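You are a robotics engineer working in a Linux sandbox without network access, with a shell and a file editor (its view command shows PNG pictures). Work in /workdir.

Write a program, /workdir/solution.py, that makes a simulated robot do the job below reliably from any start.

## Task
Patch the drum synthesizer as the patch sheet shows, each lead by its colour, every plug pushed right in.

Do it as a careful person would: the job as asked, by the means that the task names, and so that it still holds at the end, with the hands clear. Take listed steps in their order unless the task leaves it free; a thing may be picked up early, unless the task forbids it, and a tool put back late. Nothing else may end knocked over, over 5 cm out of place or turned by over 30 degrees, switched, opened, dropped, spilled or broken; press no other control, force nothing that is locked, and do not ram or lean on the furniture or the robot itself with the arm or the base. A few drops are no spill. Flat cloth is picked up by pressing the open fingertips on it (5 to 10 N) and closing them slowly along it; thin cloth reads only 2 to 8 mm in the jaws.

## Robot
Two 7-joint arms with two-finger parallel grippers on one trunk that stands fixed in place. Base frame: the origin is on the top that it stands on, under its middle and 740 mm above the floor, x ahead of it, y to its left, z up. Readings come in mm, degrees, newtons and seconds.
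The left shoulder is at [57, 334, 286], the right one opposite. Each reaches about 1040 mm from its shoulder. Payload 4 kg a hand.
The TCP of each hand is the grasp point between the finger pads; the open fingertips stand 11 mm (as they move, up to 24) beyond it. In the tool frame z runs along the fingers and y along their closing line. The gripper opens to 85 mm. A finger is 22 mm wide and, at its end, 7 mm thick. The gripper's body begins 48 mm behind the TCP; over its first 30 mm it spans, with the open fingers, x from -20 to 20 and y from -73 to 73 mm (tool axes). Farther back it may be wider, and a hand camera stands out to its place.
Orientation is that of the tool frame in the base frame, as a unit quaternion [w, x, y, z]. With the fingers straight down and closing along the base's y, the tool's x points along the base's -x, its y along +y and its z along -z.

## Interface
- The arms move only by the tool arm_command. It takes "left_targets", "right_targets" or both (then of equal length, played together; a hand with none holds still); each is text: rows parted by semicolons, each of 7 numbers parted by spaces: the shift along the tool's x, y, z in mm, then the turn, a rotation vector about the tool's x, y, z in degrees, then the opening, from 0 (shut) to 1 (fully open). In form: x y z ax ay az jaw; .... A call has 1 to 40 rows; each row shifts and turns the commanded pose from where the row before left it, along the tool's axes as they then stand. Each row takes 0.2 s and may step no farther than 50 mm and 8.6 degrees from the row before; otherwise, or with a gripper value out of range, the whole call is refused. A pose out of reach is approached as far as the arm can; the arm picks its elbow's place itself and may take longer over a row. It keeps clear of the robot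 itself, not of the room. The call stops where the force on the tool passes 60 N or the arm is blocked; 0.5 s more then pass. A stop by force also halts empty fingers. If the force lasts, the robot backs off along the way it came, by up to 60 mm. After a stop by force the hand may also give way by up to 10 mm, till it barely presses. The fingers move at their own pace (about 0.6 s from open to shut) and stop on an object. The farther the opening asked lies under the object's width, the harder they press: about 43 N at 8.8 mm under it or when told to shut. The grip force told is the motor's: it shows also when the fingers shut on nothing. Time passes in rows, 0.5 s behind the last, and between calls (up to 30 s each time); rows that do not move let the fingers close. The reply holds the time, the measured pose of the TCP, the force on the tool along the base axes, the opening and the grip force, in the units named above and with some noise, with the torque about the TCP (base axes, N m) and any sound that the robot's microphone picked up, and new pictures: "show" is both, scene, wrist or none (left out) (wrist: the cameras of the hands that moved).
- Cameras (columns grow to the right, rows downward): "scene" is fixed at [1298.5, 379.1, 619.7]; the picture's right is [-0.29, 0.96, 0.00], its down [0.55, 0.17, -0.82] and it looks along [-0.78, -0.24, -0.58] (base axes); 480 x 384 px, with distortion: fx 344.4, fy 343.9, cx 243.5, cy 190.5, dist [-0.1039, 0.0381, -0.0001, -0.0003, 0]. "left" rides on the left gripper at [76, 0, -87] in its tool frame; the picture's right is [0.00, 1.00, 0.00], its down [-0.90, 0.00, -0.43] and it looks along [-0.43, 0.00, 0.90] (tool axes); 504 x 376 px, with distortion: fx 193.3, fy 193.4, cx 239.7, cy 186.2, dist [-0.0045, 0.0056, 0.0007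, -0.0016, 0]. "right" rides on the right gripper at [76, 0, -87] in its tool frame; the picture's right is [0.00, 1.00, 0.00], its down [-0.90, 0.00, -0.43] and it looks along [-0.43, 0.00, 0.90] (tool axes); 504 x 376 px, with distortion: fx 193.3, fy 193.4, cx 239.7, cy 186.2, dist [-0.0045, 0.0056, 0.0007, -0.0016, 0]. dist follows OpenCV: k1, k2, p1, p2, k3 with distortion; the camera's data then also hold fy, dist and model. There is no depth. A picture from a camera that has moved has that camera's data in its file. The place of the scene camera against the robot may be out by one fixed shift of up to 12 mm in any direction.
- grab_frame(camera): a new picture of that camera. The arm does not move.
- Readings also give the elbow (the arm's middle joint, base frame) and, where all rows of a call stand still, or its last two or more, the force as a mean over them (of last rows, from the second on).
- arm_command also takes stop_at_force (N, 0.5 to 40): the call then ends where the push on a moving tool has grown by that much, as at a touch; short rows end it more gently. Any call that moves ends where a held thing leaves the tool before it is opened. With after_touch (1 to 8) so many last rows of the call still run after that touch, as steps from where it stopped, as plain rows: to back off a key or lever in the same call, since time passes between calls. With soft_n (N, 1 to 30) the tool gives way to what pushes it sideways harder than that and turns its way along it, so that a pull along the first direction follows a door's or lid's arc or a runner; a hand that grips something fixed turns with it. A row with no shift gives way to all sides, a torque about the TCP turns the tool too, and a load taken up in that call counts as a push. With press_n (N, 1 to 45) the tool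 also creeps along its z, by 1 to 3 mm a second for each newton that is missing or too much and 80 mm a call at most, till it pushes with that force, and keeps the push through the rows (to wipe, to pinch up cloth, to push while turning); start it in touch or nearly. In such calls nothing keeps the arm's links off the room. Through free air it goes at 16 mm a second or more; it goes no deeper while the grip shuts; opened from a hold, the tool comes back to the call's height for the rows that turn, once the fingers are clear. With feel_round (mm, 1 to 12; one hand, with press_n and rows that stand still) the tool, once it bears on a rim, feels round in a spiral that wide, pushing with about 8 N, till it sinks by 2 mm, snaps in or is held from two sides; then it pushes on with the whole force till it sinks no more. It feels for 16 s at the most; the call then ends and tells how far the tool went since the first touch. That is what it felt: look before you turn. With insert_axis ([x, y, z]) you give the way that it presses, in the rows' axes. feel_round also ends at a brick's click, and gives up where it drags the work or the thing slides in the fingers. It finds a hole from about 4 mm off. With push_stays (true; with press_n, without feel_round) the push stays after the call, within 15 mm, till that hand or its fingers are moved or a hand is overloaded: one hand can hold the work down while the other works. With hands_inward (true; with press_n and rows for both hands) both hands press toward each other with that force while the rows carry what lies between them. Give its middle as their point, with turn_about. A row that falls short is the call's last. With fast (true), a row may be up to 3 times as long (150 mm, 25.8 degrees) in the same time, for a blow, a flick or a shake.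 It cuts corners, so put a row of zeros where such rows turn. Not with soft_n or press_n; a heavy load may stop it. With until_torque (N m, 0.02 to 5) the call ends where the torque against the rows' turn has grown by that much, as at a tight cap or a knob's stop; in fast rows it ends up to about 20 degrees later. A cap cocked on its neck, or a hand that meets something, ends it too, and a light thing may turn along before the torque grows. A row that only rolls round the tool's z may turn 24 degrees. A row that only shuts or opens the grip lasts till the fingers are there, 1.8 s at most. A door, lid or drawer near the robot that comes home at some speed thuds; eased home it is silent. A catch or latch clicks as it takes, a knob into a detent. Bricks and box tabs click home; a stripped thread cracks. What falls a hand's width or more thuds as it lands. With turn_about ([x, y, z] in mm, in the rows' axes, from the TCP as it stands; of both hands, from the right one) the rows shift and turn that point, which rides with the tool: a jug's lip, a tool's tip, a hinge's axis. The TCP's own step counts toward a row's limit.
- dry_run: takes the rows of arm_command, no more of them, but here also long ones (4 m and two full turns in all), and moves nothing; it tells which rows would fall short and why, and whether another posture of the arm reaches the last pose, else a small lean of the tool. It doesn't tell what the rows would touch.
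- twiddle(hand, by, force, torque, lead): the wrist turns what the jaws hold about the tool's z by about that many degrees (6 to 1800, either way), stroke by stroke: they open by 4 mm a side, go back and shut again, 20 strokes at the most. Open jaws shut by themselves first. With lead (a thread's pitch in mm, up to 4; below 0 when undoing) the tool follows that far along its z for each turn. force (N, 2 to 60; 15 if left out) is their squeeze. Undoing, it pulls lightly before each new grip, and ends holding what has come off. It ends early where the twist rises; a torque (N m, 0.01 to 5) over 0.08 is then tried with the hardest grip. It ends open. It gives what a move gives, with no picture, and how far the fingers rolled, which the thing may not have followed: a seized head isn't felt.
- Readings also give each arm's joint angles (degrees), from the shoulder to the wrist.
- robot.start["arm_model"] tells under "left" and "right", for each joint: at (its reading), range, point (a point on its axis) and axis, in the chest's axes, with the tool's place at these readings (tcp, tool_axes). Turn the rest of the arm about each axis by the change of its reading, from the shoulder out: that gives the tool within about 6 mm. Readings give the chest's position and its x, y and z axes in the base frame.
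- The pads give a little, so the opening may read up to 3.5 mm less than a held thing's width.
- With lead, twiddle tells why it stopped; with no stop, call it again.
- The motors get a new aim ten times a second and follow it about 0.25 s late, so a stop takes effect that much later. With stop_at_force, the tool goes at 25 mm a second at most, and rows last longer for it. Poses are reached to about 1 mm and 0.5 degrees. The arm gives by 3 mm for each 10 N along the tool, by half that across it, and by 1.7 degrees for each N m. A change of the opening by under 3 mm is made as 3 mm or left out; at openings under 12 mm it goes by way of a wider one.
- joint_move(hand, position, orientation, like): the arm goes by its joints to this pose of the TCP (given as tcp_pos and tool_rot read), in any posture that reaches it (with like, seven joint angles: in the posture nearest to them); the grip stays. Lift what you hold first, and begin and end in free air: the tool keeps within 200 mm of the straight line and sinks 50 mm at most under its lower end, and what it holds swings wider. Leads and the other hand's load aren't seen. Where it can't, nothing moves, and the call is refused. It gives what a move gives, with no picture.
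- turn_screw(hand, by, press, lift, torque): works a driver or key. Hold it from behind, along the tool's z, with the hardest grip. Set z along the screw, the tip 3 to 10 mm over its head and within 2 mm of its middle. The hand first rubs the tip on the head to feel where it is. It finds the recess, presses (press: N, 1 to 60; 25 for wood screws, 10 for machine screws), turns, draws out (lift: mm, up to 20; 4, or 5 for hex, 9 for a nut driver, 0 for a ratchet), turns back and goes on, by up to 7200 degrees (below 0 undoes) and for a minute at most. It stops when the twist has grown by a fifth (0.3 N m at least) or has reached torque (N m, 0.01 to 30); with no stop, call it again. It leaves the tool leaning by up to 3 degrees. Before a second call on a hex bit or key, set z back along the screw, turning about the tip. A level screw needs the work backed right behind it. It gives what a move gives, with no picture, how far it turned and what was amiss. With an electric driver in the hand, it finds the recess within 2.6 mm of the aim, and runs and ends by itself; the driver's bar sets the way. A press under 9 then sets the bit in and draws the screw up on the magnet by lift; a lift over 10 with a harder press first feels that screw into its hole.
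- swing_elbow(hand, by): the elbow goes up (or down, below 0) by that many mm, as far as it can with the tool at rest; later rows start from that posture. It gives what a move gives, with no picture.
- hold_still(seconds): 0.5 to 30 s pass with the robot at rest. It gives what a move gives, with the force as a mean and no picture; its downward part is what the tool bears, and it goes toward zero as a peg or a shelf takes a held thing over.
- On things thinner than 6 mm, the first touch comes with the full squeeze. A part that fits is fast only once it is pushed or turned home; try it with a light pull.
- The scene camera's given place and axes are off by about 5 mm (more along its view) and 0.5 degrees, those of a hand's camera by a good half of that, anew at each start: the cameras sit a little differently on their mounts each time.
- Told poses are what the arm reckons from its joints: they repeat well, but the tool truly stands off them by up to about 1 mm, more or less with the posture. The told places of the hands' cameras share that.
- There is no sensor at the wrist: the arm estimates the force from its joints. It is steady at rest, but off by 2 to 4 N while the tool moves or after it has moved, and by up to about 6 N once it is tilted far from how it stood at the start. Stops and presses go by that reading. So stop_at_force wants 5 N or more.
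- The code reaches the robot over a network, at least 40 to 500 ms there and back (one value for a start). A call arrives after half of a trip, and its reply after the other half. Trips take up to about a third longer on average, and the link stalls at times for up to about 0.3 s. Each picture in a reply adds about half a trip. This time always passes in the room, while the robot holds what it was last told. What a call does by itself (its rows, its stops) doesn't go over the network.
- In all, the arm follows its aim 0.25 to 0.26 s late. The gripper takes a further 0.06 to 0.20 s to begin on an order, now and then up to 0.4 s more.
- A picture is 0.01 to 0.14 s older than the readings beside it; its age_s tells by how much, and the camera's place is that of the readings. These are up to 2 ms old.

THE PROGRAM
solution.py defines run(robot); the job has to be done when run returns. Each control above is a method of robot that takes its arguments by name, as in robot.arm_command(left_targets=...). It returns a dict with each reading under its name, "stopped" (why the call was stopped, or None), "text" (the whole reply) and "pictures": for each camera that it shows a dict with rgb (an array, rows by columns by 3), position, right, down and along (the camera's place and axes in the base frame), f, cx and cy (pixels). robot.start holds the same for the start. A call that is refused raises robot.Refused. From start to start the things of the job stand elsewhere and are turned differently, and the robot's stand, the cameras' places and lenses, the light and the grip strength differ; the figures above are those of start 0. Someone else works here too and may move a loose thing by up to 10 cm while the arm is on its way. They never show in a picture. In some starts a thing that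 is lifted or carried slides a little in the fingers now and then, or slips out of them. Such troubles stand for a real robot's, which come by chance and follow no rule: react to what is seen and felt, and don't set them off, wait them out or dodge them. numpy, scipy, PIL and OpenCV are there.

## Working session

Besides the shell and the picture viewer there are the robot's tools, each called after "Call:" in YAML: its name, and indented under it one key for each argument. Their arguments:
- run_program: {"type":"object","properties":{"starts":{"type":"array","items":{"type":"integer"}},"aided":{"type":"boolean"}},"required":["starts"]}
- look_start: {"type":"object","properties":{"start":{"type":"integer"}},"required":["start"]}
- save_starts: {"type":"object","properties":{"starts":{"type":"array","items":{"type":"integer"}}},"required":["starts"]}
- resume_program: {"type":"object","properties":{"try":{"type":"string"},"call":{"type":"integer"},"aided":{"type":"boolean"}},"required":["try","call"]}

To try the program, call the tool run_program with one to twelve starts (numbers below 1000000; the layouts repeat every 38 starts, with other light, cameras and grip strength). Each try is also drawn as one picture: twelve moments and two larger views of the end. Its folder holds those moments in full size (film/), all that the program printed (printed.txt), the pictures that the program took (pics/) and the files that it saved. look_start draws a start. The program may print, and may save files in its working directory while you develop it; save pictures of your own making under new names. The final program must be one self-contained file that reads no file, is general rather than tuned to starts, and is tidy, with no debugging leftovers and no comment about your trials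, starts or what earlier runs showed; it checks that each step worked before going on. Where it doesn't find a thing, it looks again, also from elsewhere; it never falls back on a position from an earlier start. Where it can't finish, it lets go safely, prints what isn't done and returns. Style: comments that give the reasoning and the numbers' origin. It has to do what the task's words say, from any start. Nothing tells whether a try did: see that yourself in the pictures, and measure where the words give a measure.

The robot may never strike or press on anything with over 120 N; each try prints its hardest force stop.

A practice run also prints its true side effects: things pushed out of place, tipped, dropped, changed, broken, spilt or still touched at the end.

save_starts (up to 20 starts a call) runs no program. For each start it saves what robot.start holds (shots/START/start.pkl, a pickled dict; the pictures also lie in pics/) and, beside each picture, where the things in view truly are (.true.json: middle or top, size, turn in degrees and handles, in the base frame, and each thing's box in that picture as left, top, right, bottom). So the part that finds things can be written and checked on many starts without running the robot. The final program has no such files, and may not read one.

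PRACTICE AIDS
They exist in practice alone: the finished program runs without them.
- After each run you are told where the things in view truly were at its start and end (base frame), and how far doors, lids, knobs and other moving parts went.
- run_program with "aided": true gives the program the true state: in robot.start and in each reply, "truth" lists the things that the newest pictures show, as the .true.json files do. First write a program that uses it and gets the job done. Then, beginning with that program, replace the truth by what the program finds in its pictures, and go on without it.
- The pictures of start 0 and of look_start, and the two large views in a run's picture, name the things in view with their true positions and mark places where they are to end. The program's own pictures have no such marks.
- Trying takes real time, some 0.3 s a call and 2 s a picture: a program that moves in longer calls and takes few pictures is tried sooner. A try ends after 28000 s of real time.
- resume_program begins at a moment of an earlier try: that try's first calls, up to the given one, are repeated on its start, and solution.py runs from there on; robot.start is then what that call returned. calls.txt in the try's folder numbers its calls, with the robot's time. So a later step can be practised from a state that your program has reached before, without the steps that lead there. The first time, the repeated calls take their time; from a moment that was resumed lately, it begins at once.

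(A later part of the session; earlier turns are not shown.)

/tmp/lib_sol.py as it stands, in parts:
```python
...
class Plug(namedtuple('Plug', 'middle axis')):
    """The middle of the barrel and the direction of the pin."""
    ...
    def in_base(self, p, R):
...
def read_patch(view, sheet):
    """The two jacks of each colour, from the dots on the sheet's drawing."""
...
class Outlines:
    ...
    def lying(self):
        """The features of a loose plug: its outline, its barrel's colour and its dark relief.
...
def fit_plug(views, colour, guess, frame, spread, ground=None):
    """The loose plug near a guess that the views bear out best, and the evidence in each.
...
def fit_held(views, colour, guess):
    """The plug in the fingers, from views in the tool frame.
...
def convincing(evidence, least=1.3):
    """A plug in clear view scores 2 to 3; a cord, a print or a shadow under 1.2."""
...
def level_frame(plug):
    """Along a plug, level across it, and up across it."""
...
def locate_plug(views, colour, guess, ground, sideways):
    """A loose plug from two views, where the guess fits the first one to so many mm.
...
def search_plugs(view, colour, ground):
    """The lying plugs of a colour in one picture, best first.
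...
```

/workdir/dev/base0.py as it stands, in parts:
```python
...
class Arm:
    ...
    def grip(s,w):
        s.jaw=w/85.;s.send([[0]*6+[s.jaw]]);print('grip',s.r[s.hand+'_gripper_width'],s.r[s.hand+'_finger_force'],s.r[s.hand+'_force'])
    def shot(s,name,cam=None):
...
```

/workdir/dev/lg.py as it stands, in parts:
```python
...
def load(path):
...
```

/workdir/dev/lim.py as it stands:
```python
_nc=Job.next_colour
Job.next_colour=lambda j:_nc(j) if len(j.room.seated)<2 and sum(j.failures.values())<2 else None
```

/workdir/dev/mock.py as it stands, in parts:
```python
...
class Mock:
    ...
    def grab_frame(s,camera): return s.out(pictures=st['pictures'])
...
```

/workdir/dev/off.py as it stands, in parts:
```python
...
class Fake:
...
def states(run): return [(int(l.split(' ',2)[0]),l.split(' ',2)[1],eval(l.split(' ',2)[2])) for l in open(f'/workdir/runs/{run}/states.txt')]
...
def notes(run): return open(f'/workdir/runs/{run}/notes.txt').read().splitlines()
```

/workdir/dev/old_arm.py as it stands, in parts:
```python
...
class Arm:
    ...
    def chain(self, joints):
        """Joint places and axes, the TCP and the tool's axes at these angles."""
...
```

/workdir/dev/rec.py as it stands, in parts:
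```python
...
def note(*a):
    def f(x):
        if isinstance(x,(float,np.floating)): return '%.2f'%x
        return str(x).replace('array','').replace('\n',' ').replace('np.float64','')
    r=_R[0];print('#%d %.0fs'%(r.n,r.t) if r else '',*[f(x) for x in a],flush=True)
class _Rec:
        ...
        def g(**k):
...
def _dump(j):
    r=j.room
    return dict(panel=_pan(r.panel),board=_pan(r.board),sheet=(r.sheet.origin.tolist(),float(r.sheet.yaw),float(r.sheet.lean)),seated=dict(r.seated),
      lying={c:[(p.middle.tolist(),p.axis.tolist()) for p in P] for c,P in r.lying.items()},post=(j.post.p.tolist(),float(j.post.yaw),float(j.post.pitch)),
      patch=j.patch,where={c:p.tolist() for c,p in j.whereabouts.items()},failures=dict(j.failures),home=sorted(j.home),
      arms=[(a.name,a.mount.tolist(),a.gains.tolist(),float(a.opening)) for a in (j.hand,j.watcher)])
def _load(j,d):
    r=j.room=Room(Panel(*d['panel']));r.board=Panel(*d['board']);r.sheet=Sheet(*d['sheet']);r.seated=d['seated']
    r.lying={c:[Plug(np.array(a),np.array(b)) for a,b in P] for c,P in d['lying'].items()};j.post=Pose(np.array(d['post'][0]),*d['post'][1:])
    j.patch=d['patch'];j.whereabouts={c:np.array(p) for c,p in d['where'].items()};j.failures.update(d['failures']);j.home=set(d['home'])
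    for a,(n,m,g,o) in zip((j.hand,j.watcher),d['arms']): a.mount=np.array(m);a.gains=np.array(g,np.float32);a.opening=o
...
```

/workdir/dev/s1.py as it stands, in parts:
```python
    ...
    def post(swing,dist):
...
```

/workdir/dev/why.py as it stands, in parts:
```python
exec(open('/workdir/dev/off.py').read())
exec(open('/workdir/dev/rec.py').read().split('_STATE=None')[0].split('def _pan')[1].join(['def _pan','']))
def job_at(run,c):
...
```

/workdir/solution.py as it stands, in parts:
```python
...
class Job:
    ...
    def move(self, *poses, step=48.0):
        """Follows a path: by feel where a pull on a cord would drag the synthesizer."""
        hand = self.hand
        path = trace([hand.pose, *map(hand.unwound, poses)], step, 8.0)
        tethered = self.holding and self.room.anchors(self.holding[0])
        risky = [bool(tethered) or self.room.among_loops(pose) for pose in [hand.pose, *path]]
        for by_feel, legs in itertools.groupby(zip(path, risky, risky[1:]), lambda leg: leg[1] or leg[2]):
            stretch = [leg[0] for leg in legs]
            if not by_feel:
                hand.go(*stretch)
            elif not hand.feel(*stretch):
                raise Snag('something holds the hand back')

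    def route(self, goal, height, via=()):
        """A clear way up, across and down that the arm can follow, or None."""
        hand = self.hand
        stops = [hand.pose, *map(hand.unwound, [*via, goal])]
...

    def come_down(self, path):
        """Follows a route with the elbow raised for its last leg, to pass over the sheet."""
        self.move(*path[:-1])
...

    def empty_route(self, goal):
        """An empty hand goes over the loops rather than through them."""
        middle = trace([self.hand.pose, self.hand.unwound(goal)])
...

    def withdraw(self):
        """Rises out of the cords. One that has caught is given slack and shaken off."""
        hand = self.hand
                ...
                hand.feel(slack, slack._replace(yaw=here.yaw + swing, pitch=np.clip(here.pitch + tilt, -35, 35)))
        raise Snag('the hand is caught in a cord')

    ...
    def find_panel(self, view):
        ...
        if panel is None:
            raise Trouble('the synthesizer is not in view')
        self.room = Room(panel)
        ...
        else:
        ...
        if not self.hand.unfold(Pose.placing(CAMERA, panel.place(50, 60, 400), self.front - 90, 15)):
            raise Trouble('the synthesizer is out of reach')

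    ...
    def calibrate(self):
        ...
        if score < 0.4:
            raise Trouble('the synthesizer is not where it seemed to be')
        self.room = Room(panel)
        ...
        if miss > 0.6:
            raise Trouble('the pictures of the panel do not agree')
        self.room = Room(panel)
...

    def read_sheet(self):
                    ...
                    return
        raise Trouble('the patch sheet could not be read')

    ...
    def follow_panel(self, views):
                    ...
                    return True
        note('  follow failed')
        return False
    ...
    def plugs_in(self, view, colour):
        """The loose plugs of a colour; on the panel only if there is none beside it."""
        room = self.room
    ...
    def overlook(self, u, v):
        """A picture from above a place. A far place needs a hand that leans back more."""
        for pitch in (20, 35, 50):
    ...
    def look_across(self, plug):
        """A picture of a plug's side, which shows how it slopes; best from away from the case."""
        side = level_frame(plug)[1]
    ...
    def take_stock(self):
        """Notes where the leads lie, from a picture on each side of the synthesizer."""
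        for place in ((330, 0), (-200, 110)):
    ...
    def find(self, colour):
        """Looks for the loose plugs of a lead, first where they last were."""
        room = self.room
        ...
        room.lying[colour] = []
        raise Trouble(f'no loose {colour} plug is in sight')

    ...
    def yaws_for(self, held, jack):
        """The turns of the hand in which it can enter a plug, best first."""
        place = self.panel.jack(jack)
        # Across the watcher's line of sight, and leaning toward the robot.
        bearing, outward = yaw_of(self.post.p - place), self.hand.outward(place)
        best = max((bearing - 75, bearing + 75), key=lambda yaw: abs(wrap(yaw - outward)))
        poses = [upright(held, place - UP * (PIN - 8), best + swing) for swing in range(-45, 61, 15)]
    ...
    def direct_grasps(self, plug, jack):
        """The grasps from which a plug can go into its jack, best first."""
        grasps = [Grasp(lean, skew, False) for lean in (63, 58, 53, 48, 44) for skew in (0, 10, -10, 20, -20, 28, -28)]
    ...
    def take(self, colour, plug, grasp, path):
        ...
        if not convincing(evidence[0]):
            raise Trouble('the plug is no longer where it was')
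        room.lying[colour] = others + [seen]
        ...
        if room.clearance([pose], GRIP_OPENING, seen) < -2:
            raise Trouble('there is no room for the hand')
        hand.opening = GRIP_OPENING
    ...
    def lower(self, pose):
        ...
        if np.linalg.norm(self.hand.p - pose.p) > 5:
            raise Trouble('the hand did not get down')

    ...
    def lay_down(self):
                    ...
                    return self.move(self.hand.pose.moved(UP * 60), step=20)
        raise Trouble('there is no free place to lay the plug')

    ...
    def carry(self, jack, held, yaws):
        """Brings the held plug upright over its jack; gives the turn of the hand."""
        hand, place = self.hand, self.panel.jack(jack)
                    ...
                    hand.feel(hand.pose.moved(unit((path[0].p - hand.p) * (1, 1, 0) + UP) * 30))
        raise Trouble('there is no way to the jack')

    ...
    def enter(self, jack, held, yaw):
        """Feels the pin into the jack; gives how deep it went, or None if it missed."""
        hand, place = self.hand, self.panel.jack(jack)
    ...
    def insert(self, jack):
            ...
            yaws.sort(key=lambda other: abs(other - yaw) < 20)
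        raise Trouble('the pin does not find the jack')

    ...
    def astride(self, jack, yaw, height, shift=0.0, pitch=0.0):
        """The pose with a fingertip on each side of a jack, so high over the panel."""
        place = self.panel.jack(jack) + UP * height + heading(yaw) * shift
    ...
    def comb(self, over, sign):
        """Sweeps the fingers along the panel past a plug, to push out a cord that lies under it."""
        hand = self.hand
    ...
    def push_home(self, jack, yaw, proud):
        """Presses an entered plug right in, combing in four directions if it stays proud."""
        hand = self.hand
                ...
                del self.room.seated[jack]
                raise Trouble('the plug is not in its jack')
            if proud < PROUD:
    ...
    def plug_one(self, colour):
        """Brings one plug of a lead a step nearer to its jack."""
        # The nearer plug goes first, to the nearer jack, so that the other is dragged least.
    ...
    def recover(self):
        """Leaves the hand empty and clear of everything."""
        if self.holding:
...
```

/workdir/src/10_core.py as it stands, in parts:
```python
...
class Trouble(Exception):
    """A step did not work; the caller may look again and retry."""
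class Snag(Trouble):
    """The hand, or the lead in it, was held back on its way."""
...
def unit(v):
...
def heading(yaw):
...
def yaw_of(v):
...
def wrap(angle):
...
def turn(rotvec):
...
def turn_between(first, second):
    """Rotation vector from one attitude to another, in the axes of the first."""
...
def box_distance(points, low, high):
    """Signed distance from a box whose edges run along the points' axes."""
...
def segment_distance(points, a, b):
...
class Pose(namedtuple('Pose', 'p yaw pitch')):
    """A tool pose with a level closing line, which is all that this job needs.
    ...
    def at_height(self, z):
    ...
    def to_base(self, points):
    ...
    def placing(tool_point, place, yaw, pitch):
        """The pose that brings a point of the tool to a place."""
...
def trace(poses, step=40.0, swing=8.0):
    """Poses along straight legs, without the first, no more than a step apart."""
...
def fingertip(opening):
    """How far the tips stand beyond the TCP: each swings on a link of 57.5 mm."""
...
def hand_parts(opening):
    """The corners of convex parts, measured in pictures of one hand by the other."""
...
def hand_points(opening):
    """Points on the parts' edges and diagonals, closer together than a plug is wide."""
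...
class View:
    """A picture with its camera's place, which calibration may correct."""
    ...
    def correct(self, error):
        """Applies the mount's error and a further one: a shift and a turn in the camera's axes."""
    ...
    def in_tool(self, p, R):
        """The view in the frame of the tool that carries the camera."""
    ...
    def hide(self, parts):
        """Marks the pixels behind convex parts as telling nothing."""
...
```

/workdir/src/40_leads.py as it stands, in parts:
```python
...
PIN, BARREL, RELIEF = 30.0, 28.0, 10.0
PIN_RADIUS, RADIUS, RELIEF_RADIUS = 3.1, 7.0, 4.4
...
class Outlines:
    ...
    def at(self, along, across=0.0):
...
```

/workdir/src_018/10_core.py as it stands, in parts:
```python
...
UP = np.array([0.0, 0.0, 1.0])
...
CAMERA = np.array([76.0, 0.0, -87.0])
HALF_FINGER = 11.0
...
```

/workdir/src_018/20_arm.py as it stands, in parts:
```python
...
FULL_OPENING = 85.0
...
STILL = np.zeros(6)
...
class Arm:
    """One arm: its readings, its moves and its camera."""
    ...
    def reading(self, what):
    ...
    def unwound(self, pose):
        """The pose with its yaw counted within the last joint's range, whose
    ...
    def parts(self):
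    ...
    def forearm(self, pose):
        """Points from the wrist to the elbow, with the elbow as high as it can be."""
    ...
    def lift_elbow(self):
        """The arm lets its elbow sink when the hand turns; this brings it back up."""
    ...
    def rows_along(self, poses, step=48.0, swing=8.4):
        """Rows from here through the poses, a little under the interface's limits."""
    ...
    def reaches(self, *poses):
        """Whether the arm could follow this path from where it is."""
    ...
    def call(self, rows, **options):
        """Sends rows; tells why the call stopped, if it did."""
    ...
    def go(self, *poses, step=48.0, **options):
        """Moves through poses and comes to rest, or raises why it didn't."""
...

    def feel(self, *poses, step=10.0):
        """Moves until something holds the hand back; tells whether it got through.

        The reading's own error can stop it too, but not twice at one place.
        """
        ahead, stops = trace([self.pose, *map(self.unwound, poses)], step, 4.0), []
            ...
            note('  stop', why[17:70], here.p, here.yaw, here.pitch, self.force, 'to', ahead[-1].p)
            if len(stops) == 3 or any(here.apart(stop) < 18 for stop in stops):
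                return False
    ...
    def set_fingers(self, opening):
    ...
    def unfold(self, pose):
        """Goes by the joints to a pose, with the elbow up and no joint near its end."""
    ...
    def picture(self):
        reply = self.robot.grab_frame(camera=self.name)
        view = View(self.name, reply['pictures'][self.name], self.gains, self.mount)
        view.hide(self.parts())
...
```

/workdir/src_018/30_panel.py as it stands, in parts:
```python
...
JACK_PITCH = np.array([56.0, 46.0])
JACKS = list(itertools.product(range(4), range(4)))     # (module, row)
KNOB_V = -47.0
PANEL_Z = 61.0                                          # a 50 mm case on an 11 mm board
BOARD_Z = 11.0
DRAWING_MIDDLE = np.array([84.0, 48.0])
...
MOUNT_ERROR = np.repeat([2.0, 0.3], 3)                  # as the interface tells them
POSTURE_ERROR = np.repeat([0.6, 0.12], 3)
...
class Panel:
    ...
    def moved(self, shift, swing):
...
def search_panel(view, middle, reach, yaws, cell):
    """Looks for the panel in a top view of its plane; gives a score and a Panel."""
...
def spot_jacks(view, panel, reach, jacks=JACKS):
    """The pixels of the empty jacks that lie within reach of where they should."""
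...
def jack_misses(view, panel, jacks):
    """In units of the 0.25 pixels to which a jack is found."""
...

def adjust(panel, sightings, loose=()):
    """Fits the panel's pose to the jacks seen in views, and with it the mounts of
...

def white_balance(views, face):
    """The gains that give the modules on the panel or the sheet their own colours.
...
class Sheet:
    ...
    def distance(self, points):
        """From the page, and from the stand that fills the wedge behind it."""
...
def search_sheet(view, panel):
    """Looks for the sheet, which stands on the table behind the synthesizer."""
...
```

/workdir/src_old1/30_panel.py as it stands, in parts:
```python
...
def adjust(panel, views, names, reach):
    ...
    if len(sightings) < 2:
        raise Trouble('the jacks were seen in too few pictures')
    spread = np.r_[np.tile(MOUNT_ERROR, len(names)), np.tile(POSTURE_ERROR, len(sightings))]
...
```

```bash
cd /workdir; cat > src/50_room.py <<'E'


# ---------------------------------------------------------------------------
# What the hand has to keep clear of, and the poses that follow from it
# ---------------------------------------------------------------------------

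CASE = ((-40.0, -73.0, 0.0), (208.0, 168.0, PANEL_Z))           # u, v, height
BOARD = ((-373.0, -109.0, -20.0), (225.0, 202.0, BOARD_Z))
KNOBS = ((-12.0, KNOB_V - 12, 0.0), (180.0, KNOB_V + 12, PANEL_Z + 17))
CORD = 390.0                        # its length between the plugs
RELEASE_OPENING = 20.0              # the fingers pass a barrel, a 5 mm cord does not pass between
DEEP_BITE, FLAT_BITE = 9.0, 6.3     # how far the fingers reach past a plug's axis; the ground allows the second


class Room:
    """The synthesizer, the sheet, and the plugs as they were last seen."""

    def __init__(self, panel):
        self.panel = panel
        self.board = panel          # the board stays, should the synthesizer shift on it
        self.sheet = None
        self.seated = {}            # jack: the colour of the plug that stands in it
        self.lying = {}             # colour: plugs

    def standing(self, jack):
        return Plug(self.panel.jack(jack) + UP * BARREL / 2, -UP)

    def anchors(self, colour):
        """Where a lead's cord leaves its seated plugs."""
        return [self.standing(jack).tail for jack in self.seated if self.seated[jack] == colour]

    def block(self, box):
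        return np.array([self.panel.place(*corner) for corner in itertools.product(*zip(*box))])

    def ground(self, points):
        over = [box_distance(frame.local(points) * (1, 1, 0), *box) <= 0
                for frame, box in ((self.panel, CASE), (self.board, BOARD))]
        return np.select(over, [PANEL_Z, BOARD_Z], 0.0)

    def gap(self, points, besides=None, nudge=0.0):
        """The least distance from the points to anything but one plug, less a margin
        for how well its place is known. The fingers may all but touch the ground,
        and may push loose plugs aside by the nudge."""
        if (points[:, 2] < self.ground(points) + 0.2).any():
            return -np.inf
        local = self.panel.local(points)
        gaps = [box_distance(local, *KNOBS) - 6, np.linalg.norm(points[:, :2], axis=1) - 90]    # the trunk
        if besides is None or self.ground(besides.middle) < PANEL_Z:
            gaps.append(box_distance(local, *CASE) - 4)
        if self.sheet:
            gaps.append(self.sheet.distance(points) - 25)
        low = points[points[:, 2] < PANEL_Z + 60]
        if len(low):
            gaps += [self.standing(jack).distance(low) - 1 for jack in self.seated]
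            gaps += [plug.distance(low) - 1 + nudge for plug in itertools.chain(*self.lying.values())
                     if besides is None or np.linalg.norm(plug.middle - besides.middle) > 10]
        return min(gap.min() for gap in gaps)

    def clear(self, poses, opening, besides=None, nudge=0.0):
        return all(self.gap(pose.to_base(hand_points(round(opening))), besides, nudge) > 0 for pose in poses)

    def cord_clearance(self, pose):
        """From the cords, which leave the seated plugs straight up for some 40 mm."""
        points = pose.to_base(hand_points(round(RELEASE_OPENING)))
        tails = [self.standing(jack).tail for jack in self.seated]
        return min([segment_distance(points, tail, tail + UP * 40).min() for tail in tails] + [15.0])

    def among_loops(self, pose):
        """Whether a finished lead's cord is long enough to pass round a part of the hand."""
        points = pose.to_base(np.vstack(hand_parts(RELEASE_OPENING)))
        loops = [ends for ends in map(self.anchors, set(self.seated.values())) if len(ends) == 2]
        return any(np.linalg.norm(points[:, None] - ends, axis=2).sum(1).min() < CORD for ends in loops)


# The parts that a plug can be held by: their place along it, and their thickness.
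HANDLES = {'barrel': (0.0, 2 * RADIUS), 'relief': (-BARREL / 2 - 13, 2 * RELIEF_RADIUS),
           'pin': (BARREL / 2 + 16, 2 * PIN_RADIUS)}


class Grasp(namedtuple('Grasp', 'lean skew flipped handle bite', defaults=(0, False, 'barrel', DEEP_BITE))):
    """A way to take a plug.

    The hand leans back over the cord, so that it need not lie flat when the
    plug is upright; flipped, it leans over the pin. A skew swings the hand away
    from a wall, and the closing pads then turn the plug into line with them.
    """

    @property
    def opening(self):
        return HANDLES[self.handle][1] + 10 + abs(self.skew) / 5

    def pose(self, plug):
        ahead = (-1 if self.flipped else 1) * plug.axis @ turn(UP * self.skew).T
        up = level_frame(Plug(plug.middle, ahead))[2]
        # The finger's upper corner stays 6 mm short of the barrel's front.
        back = min(2 * HALF_FINGER * np.cos(np.radians(self.lean)) - BARREL / 2 + 6, HALF_FINGER)
        corner = plug.middle + HANDLES[self.handle][0] * plug.axis - back * ahead - self.bite * up
        return Pose.placing((-HALF_FINGER, 0, fingertip(2 * RADIUS)), corner,
                            yaw_of(ahead), self.lean + np.degrees(np.arcsin(ahead[2])))

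    def deepest(self, plug, ground):
        """The same grasp with as deep a bite as the ground allows, which keeps the plug from turning."""
        deep = self._replace(bite=DEEP_BITE)
        corners = deep.pose(plug).to_base([(x, y * self.opening, fingertip(2 * RADIUS))
                                           for x in (-HALF_FINGER, HALF_FINGER) for y in (-0.8, 0.8)])
        lack = np.max(ground(corners) + RADIUS - FLAT_BITE - corners[:, 2])
        return deep._replace(bite=DEEP_BITE - max(lack, 0) / level_frame(plug)[2, 2])

    def held(self):
        """The plug in the tool frame, once the fingers have shut."""
        plug = Plug(np.zeros(3), heading(0))
        pose = self._replace(skew=0).pose(plug)
        return plug.in_tool(pose.p, pose.R)


def upright(held, tip, yaw):
    """The pose that holds a plug pin down, with its tip at a place."""
    return Pose.placing(held.tip, tip, yaw, np.degrees(np.arctan2(held.axis[2], held.axis[0])) - 90)


def winding(path, anchor):
    """How far a held lead's cord, which starts out behind the hand, ends up wound round it."""
    angles = [yaw_of(anchor - pose.p) - pose.yaw - 180 for pose in trace(path)]
    return abs(np.unwrap([wrap(angles[0]), *angles], period=360)[-1])
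E
cat > src/60_job.py <<'E'


# ---------------------------------------------------------------------------
# The job
# ---------------------------------------------------------------------------

CLEAR_Z = 325.0                     # here the fingertips pass over a loop that stands upright
CARRY_Z = 190.0                     # lower, so that the lead's other plug is dragged less
HOVER = 80.0                        # a pin this far over the panel shows above most cords
LOOK_OPENING = 50.0
PRESS_OPENING = 10.5                # the fingers pass the relief and bear on the barrel's shoulder
ENTRY_PUSH = 12.0                   # N; more would turn the plug in the fingers where it misses
HOME_PUSH, HARDEST_PUSH = 45.0, 55.0    # N; the most that press_n gives, and just under the arm's own stop
GIVE = np.array([0.15, 0.15, 0.3])  # mm per N of a hand that points down, as the interface tells
DETENT = 16.0                       # the depth at which the jack's spring meets the pin
PROUD = 2.0                         # a cord under the barrel leaves it 4 mm proud


class Job:
    """The arm nearer to the synthesizer does the work; the other one stands aside."""

    def __init__(self, robot):
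        self.robot = robot
        readings = dict(robot.start)
        self.hand, self.idle = (Arm(robot, name, readings) for name in ('left', 'right'))
        self.room = None
        self.patch = {}             # colour: its two jacks
        self.whereabouts = {}       # colour: where to look first for its loose plugs
        self.tried = []             # where a plug was reached for, and by which of its parts
        self.setbacks = Counter()   # colour: the steps that seated no plug
        self.home = set()           # the jacks whose plugs were felt to be right in
        self.holding = None         # the colour and the grasp of the plug in the fingers

    @property
    def panel(self):
        return self.room.panel

    @property
    def front(self):
        return self.panel.yaw - 90

    def open_jacks(self, colour):
        return [jack for jack in self.patch[colour] if jack not in self.room.seated]

    # ----- getting about -----

    def move(self, *poses, step=48.0):
        """Follows a path: by feel where a pull on a cord would drag the synthesizer."""
        hand = self.hand
        path = trace([hand.pose, *map(hand.unwound, poses)], step, 8.0)
        tethered = self.holding and self.room.anchors(self.holding[0])
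        risky = [bool(tethered) or self.room.among_loops(pose) for pose in [hand.pose, *path]]
        for by_feel, legs in itertools.groupby(zip(path, risky, risky[1:]), lambda leg: leg[1] or leg[2]):
            stretch = [leg[0] for leg in legs]
            if not by_feel:
                hand.go(*stretch)
            elif not hand.feel(*stretch):
                raise Snag('something holds the hand back')

    def route(self, goal, height, via=()):
        """A clear way up, across and down that the arm can follow, or None."""
        hand = self.hand
        stops = [hand.pose, *map(hand.unwound, [*via, goal])]
        for z in height + np.arange(4) * 60:
            path = [stop.at_height(max(z, stop.p[2])) for stop in stops] + stops[-1:]
            if self.room.clear(trace(path, 30, 10), hand.opening, nudge=RADIUS):
                return path if hand.reaches(*path) else None
        return None

    def come_down(self, path):
        """Follows a route with the elbow raised for its last leg, to pass over the sheet."""
        self.move(*path[:-1])
        self.hand.lift_elbow()
        self.move(path[-1])

    def empty_route(self, goal):
        """An empty hand goes over the loops rather than through them."""
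        middle = trace([self.hand.pose, self.hand.unwound(goal)])
        crossing = any(self.room.among_loops(pose.at_height(max(pose.p[2], CARRY_Z))) for pose in middle[2:-2])
        return crossing and self.route(goal, CLEAR_Z) or self.route(goal, CARRY_Z - 40)

    def withdraw(self):
        """Rises out of the cords. One that has caught is given slack and shaken off."""
        hand = self.hand
        for swing, tilt in ((40, -20), (-80, 35), (90, -35), (-120, 20), (70, 0), (0, 0)):
            low = hand.pose.moved(UP * 30)
            # Over a far jack the wrist has to lean toward the robot to get up so high.
            out = heading(hand.outward(low.p))
            leaning = np.clip(low.pitch + 25 * np.sign(out @ heading(low.yaw)), -40, 60)
            tops = [Pose(low.at_height(max(CLEAR_Z, low.p[2])).p - out * back, low.yaw, pitch)
                    for back in (0, 30, 60, 100, 150) for pitch in (low.pitch, leaning)]
            top = next((top for top in tops if self.room.clear([top], hand.opening) and hand.reaches(low, top)), low)
            try:
                return self.move(low, top)
            except Snag:
                here = hand.pose
                slack = here.moved(0.3 * (self.panel.middle - here.p)).at_height(max(here.p[2] - 50, PANEL_Z + 75))
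                note('  hooked', here.p, hand.force)
                hand.feel(slack, slack._replace(yaw=here.yaw + swing, pitch=np.clip(here.pitch + tilt, -35, 35)))
        raise Snag('the hand is caught in a cord')

    def look_from(self, *stands):
        """A picture from the first place, yaw and pitch of the camera that can be reached, or None."""
        self.hand.opening = FULL_OPENING
        for stand in stands:
            if path := self.empty_route(Pose.placing(CAMERA, *stand)):
                self.move(*path)
                return self.hand.picture()
        return None

    # ----- the survey -----

    def scene(self):
        view = View('scene', self.robot.grab_frame(camera='scene')['pictures']['scene'])
        view.hide(self.hand.parts() + self.idle.parts())
        return view

    def find_panel(self, view):
        """Finds the synthesizer roughly, and brings one arm over it and the other out of the way."""
        _, panel = search_panel(view, (500, 0), 600, range(0, 360, 4), 4)
        if panel is None:
            raise Trouble('the synthesizer is not in view')
        self.room = Room(panel)
        self.hand, self.idle = sorted((self.hand, self.idle),
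                                      key=lambda arm: np.linalg.norm(arm.shoulder - panel.middle))
        aside = self.idle.shoulder + (420, 220 * np.sign(self.idle.shoulder[1]), 120)
        self.idle.call(self.idle.rows_along([self.idle.pose._replace(p=aside)]))
        if not self.hand.unfold(Pose.placing(CAMERA, panel.place(50, 60, 400), self.front - 90, 15)):
            raise Trouble('the synthesizer is out of reach')

    def calibrate(self):
        """Fixes the panel's pose and the camera's mount from views at several angles."""
        hand, side = self.hand, self.front - 90
        view = self.look_from((self.panel.place(84, 60, 290), side, 15))
        score, panel = search_panel(view or hand.picture(), self.panel.middle, 130, self.panel.yaw + np.arange(-12, 12.1), 2)
        if score < 0.4:
            raise Trouble('the synthesizer is not where it seemed to be')
        self.room = Room(panel)
        views = [view, self.look_from((panel.place(-50, 60, 230), side, -20)),
                 self.look_from((panel.place(84, 40, 270), self.front, 20))]
        views = [view for view in views if view]
        for reach in (8, 3.5):
            sightings = [(view, jacks) for view in views if len(jacks := spot_jacks(view, panel, reach)) >= 4]
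            if len(sightings) < 2:
                raise Trouble('the jacks were seen in too few pictures')
            panel, mount, miss = adjust(panel, sightings, MOUNT_ERROR)
        if miss > 0.6:
            raise Trouble('the pictures of the panel do not agree')
        self.room = Room(panel)
        hand.mount, hand.gains = hand.mount + mount, hand.gains * white_balance(views, panel)
        note('panel', score, panel.origin, panel.yaw, mount, miss)

    def read_sheet(self):
        looks = [functools.partial(self.look_from, (self.panel.place(u, 0, z), self.front, -25))
                 for u, z in ((-220, 380), (-170, 340))]
        for look in (looks[0], self.scene, looks[1], self.scene):
            view = look()
            score, sheet = search_sheet(view, self.panel) if view else (0, None)
            if score > 0.5:
                with contextlib.suppress(Trouble):
                    self.room.sheet, self.patch = sheet, read_patch(view, sheet)
                    return
        raise Trouble('the patch sheet could not be read')

    def survey(self):
        view = View('scene', self.robot.start['pictures']['scene'])
        for attempt in range(3):
            for arm in (self.hand, self.idle):
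                # Even after the 50 mm that a move by the joints may sink, this is above the sheet.
                arm.call(arm.rows_along([arm.pose.at_height(max(arm.p[2], 380 + 40 * attempt))]))
            try:
                self.find_panel(self.scene() if attempt else view)
                self.calibrate()
                return self.read_sheet()
            except Trouble as trouble:
                note('survey', trouble)
                if attempt == 2:
                    raise

    def follow_panel(self, view, target=None):
        """Sets the panel right by its empty jacks, for it may have been shifted; tells whether it could.

        Three jacks fix it anywhere. Where it stands as before, two will do, or the one aimed at.
        """
        empty = [jack for jack in JACKS if jack not in self.room.seated]

        def sightings():
            near = spot_jacks(view, self.panel, 4, empty)
            yield self.panel, near, 3
            yield self.panel, spot_jacks(view, self.panel, 12, empty), 3
            yield self.panel, near, 1 if target in near else 2
            _, found = search_panel(view, self.panel.middle, 130, self.panel.yaw + np.arange(-40, 41, 2), 3)
            yield found, found and spot_jacks(view, found, 8, empty) or {}, 3

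        for guess, jacks, least in sightings():
            if len(jacks) >= least:
                panel, _, miss = adjust(guess, [(view, jacks)])
                note('  follow', len(jacks), target in jacks, self.room.board.local(panel.middle)[:2] - DRAWING_MIDDLE, panel.yaw - self.room.board.yaw, miss)
                if miss < 0.6:
                    self.room.panel = panel
                    return True
        note('  follow failed')
        return False

    # ----- finding plugs -----

    def plugs_in(self, view, colour):
        """The loose plugs of a colour; on the panel only if there is none beside it."""
        room = self.room
        view.hide([room.sheet.corners] + [room.block(((u - 9, v - 9, PANEL_Z), (u + 9, v + 9, PANEL_Z + 38)))
                                          for u, v in (JACK_PITCH * jack for jack in room.seated)])
        beside = copy.copy(view)
        beside.seen = view.seen.copy()
        beside.hide([room.block(CASE)])
        return search_plugs(beside, colour, room.ground) or search_plugs(view, colour, room.ground)

    def overlook(self, u, v):
        """A picture from above a place. A far place needs a hand that leans back more."""
        return self.look_from(*[(self.panel.place(u, v - pitch - 25, 280), self.front, pitch) for pitch in (20, 35, 50)])

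    def look_across(self, plug):
        """A picture of a plug's side, which shows how it slopes; best from away from the case."""
        side = level_frame(plug)[1]
        sights = [sign * side * 150 - UP * height for height in (220, 270) for sign in (1, -1)]
        sights.sort(key=lambda sight: -sight[2] - np.linalg.norm((plug.middle - sight - self.panel.middle)[:2]) / 10)
        # The camera looks 25 degrees behind the fingers, which hide the picture's lower part.
        return self.look_from(*[
            (plug.middle - sight, self.front, np.degrees(np.arctan2(sight @ self.panel.front, -sight[2])) + 15)
            for sight in sights])

    def take_stock(self):
        """Notes where the leads lie, from a picture on each side of the synthesizer."""
        for place in ((330, 0), (-200, 110)):
            if view := self.overlook(*place):
                view.hide([self.room.block(CASE)])
                for colour in self.patch:
                    known = self.room.lying.get(colour, [])
                    self.room.lying[colour] = known if len(known) == 2 else (self.plugs_in(view, colour) + known)[:2]
        self.whereabouts = {colour: np.mean([plug.middle for plug in plugs], 0)
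                            for colour, plugs in self.room.lying.items() if plugs}
        note('stock', {c: [self.panel.local(p.middle)[:2].round().tolist() for p in P] for c, P in self.room.lying.items()})

    def find(self, colour):
        """Looks for the loose plugs of a lead, first where they last were."""
        room = self.room
        middle = self.panel.local(self.whereabouts.get(colour, self.panel.middle))[:2]
        places = [(-170, 110), (330, 20), (84, 70), (-170, -30), (330, -130), (300, 150), (84, 190), (-330, 110)]
        places.sort(key=lambda place: np.linalg.norm(place - middle))
        # A seated lead has drawn its other plug nearer.
        places.insert(0, np.clip(middle, (-150 if room.anchors(colour) else -230, -130), (340, 150)))
        for place in places:
            view = self.overlook(*place)
            guesses = self.plugs_in(view, colour)[:len(self.open_jacks(colour))] if view else []
            if guesses:
                views = [view for view in (view, self.look_across(guesses[0])) if view]
                fits = [locate_plug(views, colour, guess, room.ground, 2) for guess in guesses]
                note('  seen', colour, [(self.panel.local(p.middle).round(), round(wrap(yaw_of(p.axis) - self.front)), round(np.degrees(np.arcsin(-p.axis[2]))), e.sum(1)) for p, e in fits])
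                room.lying[colour] = [plug for plug, evidence in fits if convincing(evidence[0])]
                if room.lying[colour]:
                    self.whereabouts[colour] = room.lying[colour][-1].middle
                    return room.lying[colour]
        room.lying[colour] = []
        raise Trouble(f'no loose {colour} plug is in sight')

    # ----- taking and laying down -----

    def fitting(self, grasps, plug, least_bite, nudge=0.0):
        """The grasps in which the hand can come straight down onto a plug."""
        room = self.room
        for grasp in grasps:
            grasp = grasp.deepest(plug, room.ground)
            pose = grasp.pose(plug)
            if (grasp.bite >= least_bite and room.clear(trace([pose.moved(UP * 60), pose], 10)[::-1], grasp.opening, plug, nudge)
                    and room.clear([pose.moved(UP * 60)], LOOK_OPENING, plug)
                    and room.sheet.distance(self.hand.forearm(pose)).min() > 65):
                yield grasp

    def yaws_for(self, held, jack, now):
        """The turns of the hand in which it can enter a plug, best first.

        The hand has to lean toward the robot to reach, but its last joint ends
        short of straight toward it. The less it turns from now, the less the cord twists.
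        """
        place = self.panel.jack(jack)
        outward, ranked = self.hand.outward(place), []
        for sign, swing in itertools.product((-1, 1), range(80, 160, 15)):
            pose = upright(held, place - UP * (DETENT + 5), outward + sign * swing)
            if self.room.clear([pose], RELEASE_OPENING, nudge=RADIUS):
                turning = abs(sign * swing - wrap(now - outward))
                ranked.append((abs(swing - 120) + 0.4 * turning - 3 * self.room.cord_clearance(pose), pose.yaw))
        return [yaw for _, yaw in sorted(ranked)]

    def direct_grasps(self, plug, jack, nudge):
        """The grasps from which a plug can go into its jack, best first."""
        grasps = [Grasp(lean, skew) for lean in (63, 58, 53, 48, 44) for skew in (0, 10, -10, 20, -20, 28, -28)]
        grasps.sort(key=lambda grasp: abs(grasp.skew) - 1.5 * grasp.lean)
        return (grasp for grasp in self.fitting(grasps, plug, 5.5, nudge)
                if self.yaws_for(grasp.held(), jack, yaw_of(plug.axis)))

    def staging_grasps(self, plug, handle, nudge):
        """The grasps that will do to lay a plug elsewhere."""
        grasps = [Grasp(lean, skew, flipped, handle) for lean in (0, 20, 40)[:3 if handle == 'barrel' else 2]
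                  for flipped in (False, True) for skew in (0, 15, -15, 28, -28)]
        grasps.sort(key=lambda grasp: abs(grasp.skew) + abs(grasp.lean - 20) / 4)
        return self.fitting(grasps, plug, 2.5, nudge)

    def tries_at(self, place, way=None):
        return sum(np.linalg.norm(place - where) < 20 for where, how in self.tried if way in (None, how))

    def plan(self, plugs, jack):
        """Chooses a plug, whether it goes straight to the jack, a grasp, and the way there.

        A plug that lies badly is laid elsewhere first, by whichever part of it
        is free. What has been tried at one place comes last there.
        """
        ways = [('direct', 0), ('direct', 2.5)] + [(handle, nudge) for nudge in (0, 3, 7) for handle in HANDLES]
        choices = sorted(itertools.product(ways, plugs), key=lambda choice: self.tries_at(choice[1].middle, choice[0][0]))
        self.hand.opening = LOOK_OPENING
        for (way, nudge), plug in choices:
            grasps = self.direct_grasps(plug, jack, nudge) if way == 'direct' else self.staging_grasps(plug, way, nudge)
            for grasp in itertools.islice(grasps, 10):
                pose = grasp.pose(plug)
                path = self.empty_route(pose.moved(UP * 60))
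                # A few degrees are kept in hand for what the last look may change.
                if path and self.hand.reaches(*path, *[pose._replace(yaw=pose.yaw + swing) for swing in (-6, 6)]):
                    self.tried.append((plug.middle, way))
                    note('  plan', way, nudge, grasp)
                    return plug, way == 'direct', grasp, path
        raise Trouble('no plug can be taken')

    def take(self, colour, plug, grasp, path):
        """Goes over a plug, looks again in case it was moved, and takes it up; gives the bite."""
        hand, room = self.hand, self.room
        self.come_down(path)
        seen, evidence = fit_plug([hand.picture()], colour, plug, level_frame(plug), (3, 3, 0.1, 5, 0.1))
        note('take', colour, self.panel.local(seen.middle), seen.axis * 100, seen.middle - plug.middle, evidence.sum(1))
        if not convincing(evidence[0], 0.8):
            raise Trouble('the plug is no longer where it was')
        room.lying[colour] = [seen if other is plug else other for other in room.lying[colour]]
        grasp = grasp.deepest(seen, room.ground)
        pose = grasp.pose(seen)
        if room.gap(pose.to_base(hand_points(round(grasp.opening))), seen, 2 * RADIUS) < -3:
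            raise Trouble('there is no room for the hand')
        hand.opening = grasp.opening
        self.move(pose.moved(UP * 45), pose.moved(UP * 24), step=20)
        hand.feel(pose, step=5)
        grasp = grasp._replace(bite=grasp.bite - (hand.p - pose.p)[2])
        if grasp.bite < 1:
            raise Trouble('the hand did not get down')
        hand.set_fingers(0)
        note('  grip', hand.width, hand.reading('finger_force'), grasp.bite, hand.p - pose.p, hand.force)
        self.holding = colour, grasp
        room.lying[colour] = []
        self.check_grip()
        self.move(hand.pose.moved(UP * 70), step=25)
        self.check_grip()
        return grasp.bite

    def gripping(self):
        """Beside a thin part the fingers may have caught the barrel's end, which will do."""
        return HANDLES[self.holding[1].handle][1] - 2.5 < self.hand.width < 2 * RADIUS + 2.5

    def check_grip(self):
        if not self.gripping():
            self.whereabouts[self.holding[0]] = self.hand.p
            self.let_go()
            raise Trouble('the plug is not in the fingers')

    def let_go(self):
        self.hand.set_fingers(max(self.hand.width + 6, RELEASE_OPENING))
        self.holding = None

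    def free_spots(self, colour):
        """Places to lay a plug of a lead, nearest first, where none was tried before."""
        room, anchors, spots = self.room, self.room.anchors(colour), []
        for u, v in itertools.product((-150, -175, -200, -230, -260, 310, 340, 375), range(-60, 160, 30)):
            place = self.panel.place(u, v)
            # A seated lead draws its plug back and turns it, unless it points away already.
            axis = unit((place - anchors[0]) * (1, 1, 0)) if anchors else self.panel.front
            spot = Plug(np.r_[place[:2], room.ground(place) + RADIUS], axis)
            if (all(np.linalg.norm(spot.tail - anchor) < CORD - 70 for anchor in anchors)
                    and room.gap(np.linspace(spot.tip, spot.tail, 8)) > 20):
                spots.append(spot)
        return sorted(spots, key=lambda spot: np.linalg.norm((spot.middle - self.hand.p)[:2])
                      + 150 * self.tries_at(spot.middle))

    def lay_down(self):
        """Lays the held plug where it can be taken the right way, even if it slides back a little."""
        (colour, grasp), hand = self.holding, self.hand
        spots = self.free_spots(colour)
        for (spare, lean), spot in itertools.product(((25, 53), (10, 48), (0, 44), (0, 0)), spots):
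            recoiled = spot._replace(middle=spot.middle - spare * spot.axis)
            level = next(self.fitting([grasp._replace(skew=0)], spot, 0), None)
            if level and any(self.fitting([Grasp(lean)], recoiled, 0)):
                pose = level.pose(spot)
                if path := self.route(pose.moved(UP * 25), max(hand.p[2], 90)):
                    note('  lay', self.panel.local(spot.middle), wrap(yaw_of(spot.axis) - self.front), spare)
                    self.come_down(path)
                    hand.feel(pose, step=5)
                    self.let_go()
                    self.whereabouts[colour] = spot.middle
                    return self.move(hand.pose.moved(UP * 60), step=20)
        raise Trouble('there is no free place to lay the plug')

    # ----- plugging in -----

    def carry(self, jack, held, yaws):
        """Brings the held plug upright over its jack; gives the turn of the hand."""
        hand, place = self.hand, self.panel.jack(jack)
        anchors, snags = self.room.anchors(self.holding[0]), 0
        for yaw in yaws:
            goal = hand.unwound(upright(held, place + UP * HOVER, yaw))
            # Passing the lead's seated plug on the wrong side would wind the cord round the hand.
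            ways = [[]]
            for anchor, sign in itertools.product(anchors, (1, -1)):
                aside = anchor + unit(np.cross(UP, goal.p - hand.p)) * sign * 70
                ways.append([Pose(aside, *np.mean([hand.pose[1:], goal[1:]], 0))])
            ways.sort(key=lambda via: sum(winding([hand.pose, *via, goal], anchor) > 200 for anchor in anchors))
            for height in (CARRY_Z, CARRY_Z + 60, CARRY_Z + 120):
                path = self.route(goal, height, ways[0])
                if snags > 4 or not (path and hand.reaches(*path, upright(held, place - UP * 40, yaw))):
                    break
                note('  carry', jack, yaw - hand.outward(place), height, len(ways[0]), [round(winding([hand.pose, *path], a)) for a in anchors])
                try:
                    self.move(*path, step=30)
                    return yaw
                except Snag:
                    snags += 1
                    self.check_grip()
                    hand.feel(hand.pose.moved(unit((path[0].p - hand.p) * (1, 1, 0) + UP) * 30))
        raise Trouble('there is no way to the jack')

    def aim(self, jack, held, yaw):
        """Sees the jack and the held plug from two heights; gives the plug in the tool frame.

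        Both are seen by the same camera, so that its errors cancel.
        """
        hand, (colour, grasp) = self.hand, self.holding
        views, found = [], False
        for height in (HOVER, HOVER / 2):
            if views:
                self.move(upright(held, self.panel.jack(jack) + UP * height, yaw), step=15)
            self.check_grip()
            view = hand.picture()
            found |= self.follow_panel(view, jack)
            views.append(view.in_tool(hand.p, hand.R))
            held = fit_held(views, colour, grasp.held())
            note('  held', colour, held.middle - grasp.held().middle, held.tip - grasp.held().tip, upright(held, UP, 0).pitch - grasp.lean + 90)
            entered = upright(held, self.panel.jack(jack) - UP * DETENT, yaw)
            if self.room.gap(entered.to_base(hand_points(2 * RADIUS)), nudge=2 * RADIUS) < -2 or not hand.reaches(entered):
                raise Trouble('the plug has turned too far in the fingers')
        if not found:
            raise Snag('the jacks are hidden')
        return held

    def enter(self, jack, held, yaw, shift):
        """Feels the pin into the jack; gives how deep it went, or None if it missed."""
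        hand, place = self.hand, self.panel.jack(jack)
        pose = upright(held, place + UP * 3 + heading(yaw) * shift, yaw)
        self.move(pose.moved(UP * 12), step=15)
        hand.feel(pose, step=5)
        self.check_grip()
        for push in (ENTRY_PUSH, 1.5 * ENTRY_PUSH):
            why = hand.call([STILL] * 2, press_n=push, feel_round=4, insert_axis=(-UP @ hand.R).tolist())
            miss = held.in_base(hand.p, hand.R).tip - place
            depth = -miss[2]
            note('  entry', jack, pose.pitch, miss, turn_between(pose.R, hand.R), hand.force, hand.width, hand.heard, (why or '')[-30:])
            # A pin in the jack stops at the spring or snaps past it. Where the plug folds up in
            # the fingers instead, the hand sinks farther, and in silence.
            if not self.gripping() or DETENT - 3 < depth < (PIN + 4 if 'snap' in hand.heard else DETENT + 8):
                return min(depth, PIN)
            if not 6 < depth < DETENT:
                break
        return None if hand.feel(pose.moved(UP * HOVER), step=8) else DETENT

    def insert(self, jack):
        colour, grasp = self.holding
        held = grasp.held()
        yaws = self.yaws_for(held, jack, self.hand.pose.yaw)
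        # The camera is least sure of the pin's place along its own line of sight.
        for shift in (0, 0, 2.5, -2.5):
            yaw = self.carry(jack, held, yaws)
            with contextlib.suppress(Snag):
                held = self.aim(jack, held, yaw)
                if (depth := self.enter(jack, held, yaw, shift)) is not None:
                    self.let_go()
                    self.room.seated[jack] = colour
                    return self.push_home(jack, yaw, PIN - depth)
            yaws = sorted(self.yaws_for(held, jack, yaw), key=lambda other: abs(other - yaw) < 20)
        raise Trouble('the pin does not find the jack')

    # ----- pushing home -----

    def astride(self, jack, yaw, height, shift=0.0, pitch=0.0):
        """The pose with a fingertip on each side of a jack, so high over the panel."""
        place = self.panel.jack(jack) + UP * height + heading(yaw) * shift
        return Pose.placing((0, 0, fingertip(PRESS_OPENING)), place, yaw, pitch)

    def bear(self, force):
        """Changes the downward push to this force, and eases any that acts sideways."""
        hand = self.hand
        shift = (hand.force - UP * force) * GIVE
        hand.call([np.r_[shift @ hand.R / 3, 0, 0, 0]] * 3 + [STILL] * 2)

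    def press(self, over, proud):
        """Presses on the barrel's shoulder; gives how far the plug then stands proud, or None if it was not felt."""
        hand = self.hand

        def height():
            return hand.p[2] - over(BARREL).p[2]

        for spare in (5, 10, 16):
            hand.feel(over(BARREL + proud + spare))
            hand.set_fingers(PRESS_OPENING)
            if hand.width < PRESS_OPENING + 2:
                break
            hand.set_fingers(RELEASE_OPENING)
        else:
            return proud
        hand.feel(over(BARREL - 7), step=2.5, patience=0)
        touched = height()
        # Shut on the relief, the fingertips cannot be wedged off the narrow shoulder.
        hand.set_fingers(0)
        width = hand.width
        if touched < -5 and width < PIN_RADIUS:
            note('  nothing there', touched, width)
            hand.set_fingers(RELEASE_OPENING)
            return None
        hand.call([STILL] * 7, press_n=HOME_PUSH)
        note('  press', touched, width, height(), hand.width, (hand.p - over(0).p)[:2], hand.force, hand.heard)
        for _ in range(3):
            if height() > 2.5 * PROUD:
                self.bear(HARDEST_PUSH)
                note('  boost', height(), hand.width, hand.force, hand.heard, hand.readings['stopped'])
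        self.bear(ENTRY_PUSH)
        proud = height()
        note('  eased', proud, hand.width, hand.force)
        hand.set_fingers(RELEASE_OPENING)
        return proud if proud > -5 else None

    def comb(self, over, sign):
        """Sweeps the fingers along the panel past a plug, to push out a cord that lies under it."""
        hand = self.hand
        hand.feel(over(BARREL + 10), over(BARREL + 10, -20 * sign))
        hand.feel(over(-3, -20 * sign), step=5)
        height = max(hand.p[2] - over(0).p[2], 0) + 1.5
        hand.go(over(height, -20 * sign))
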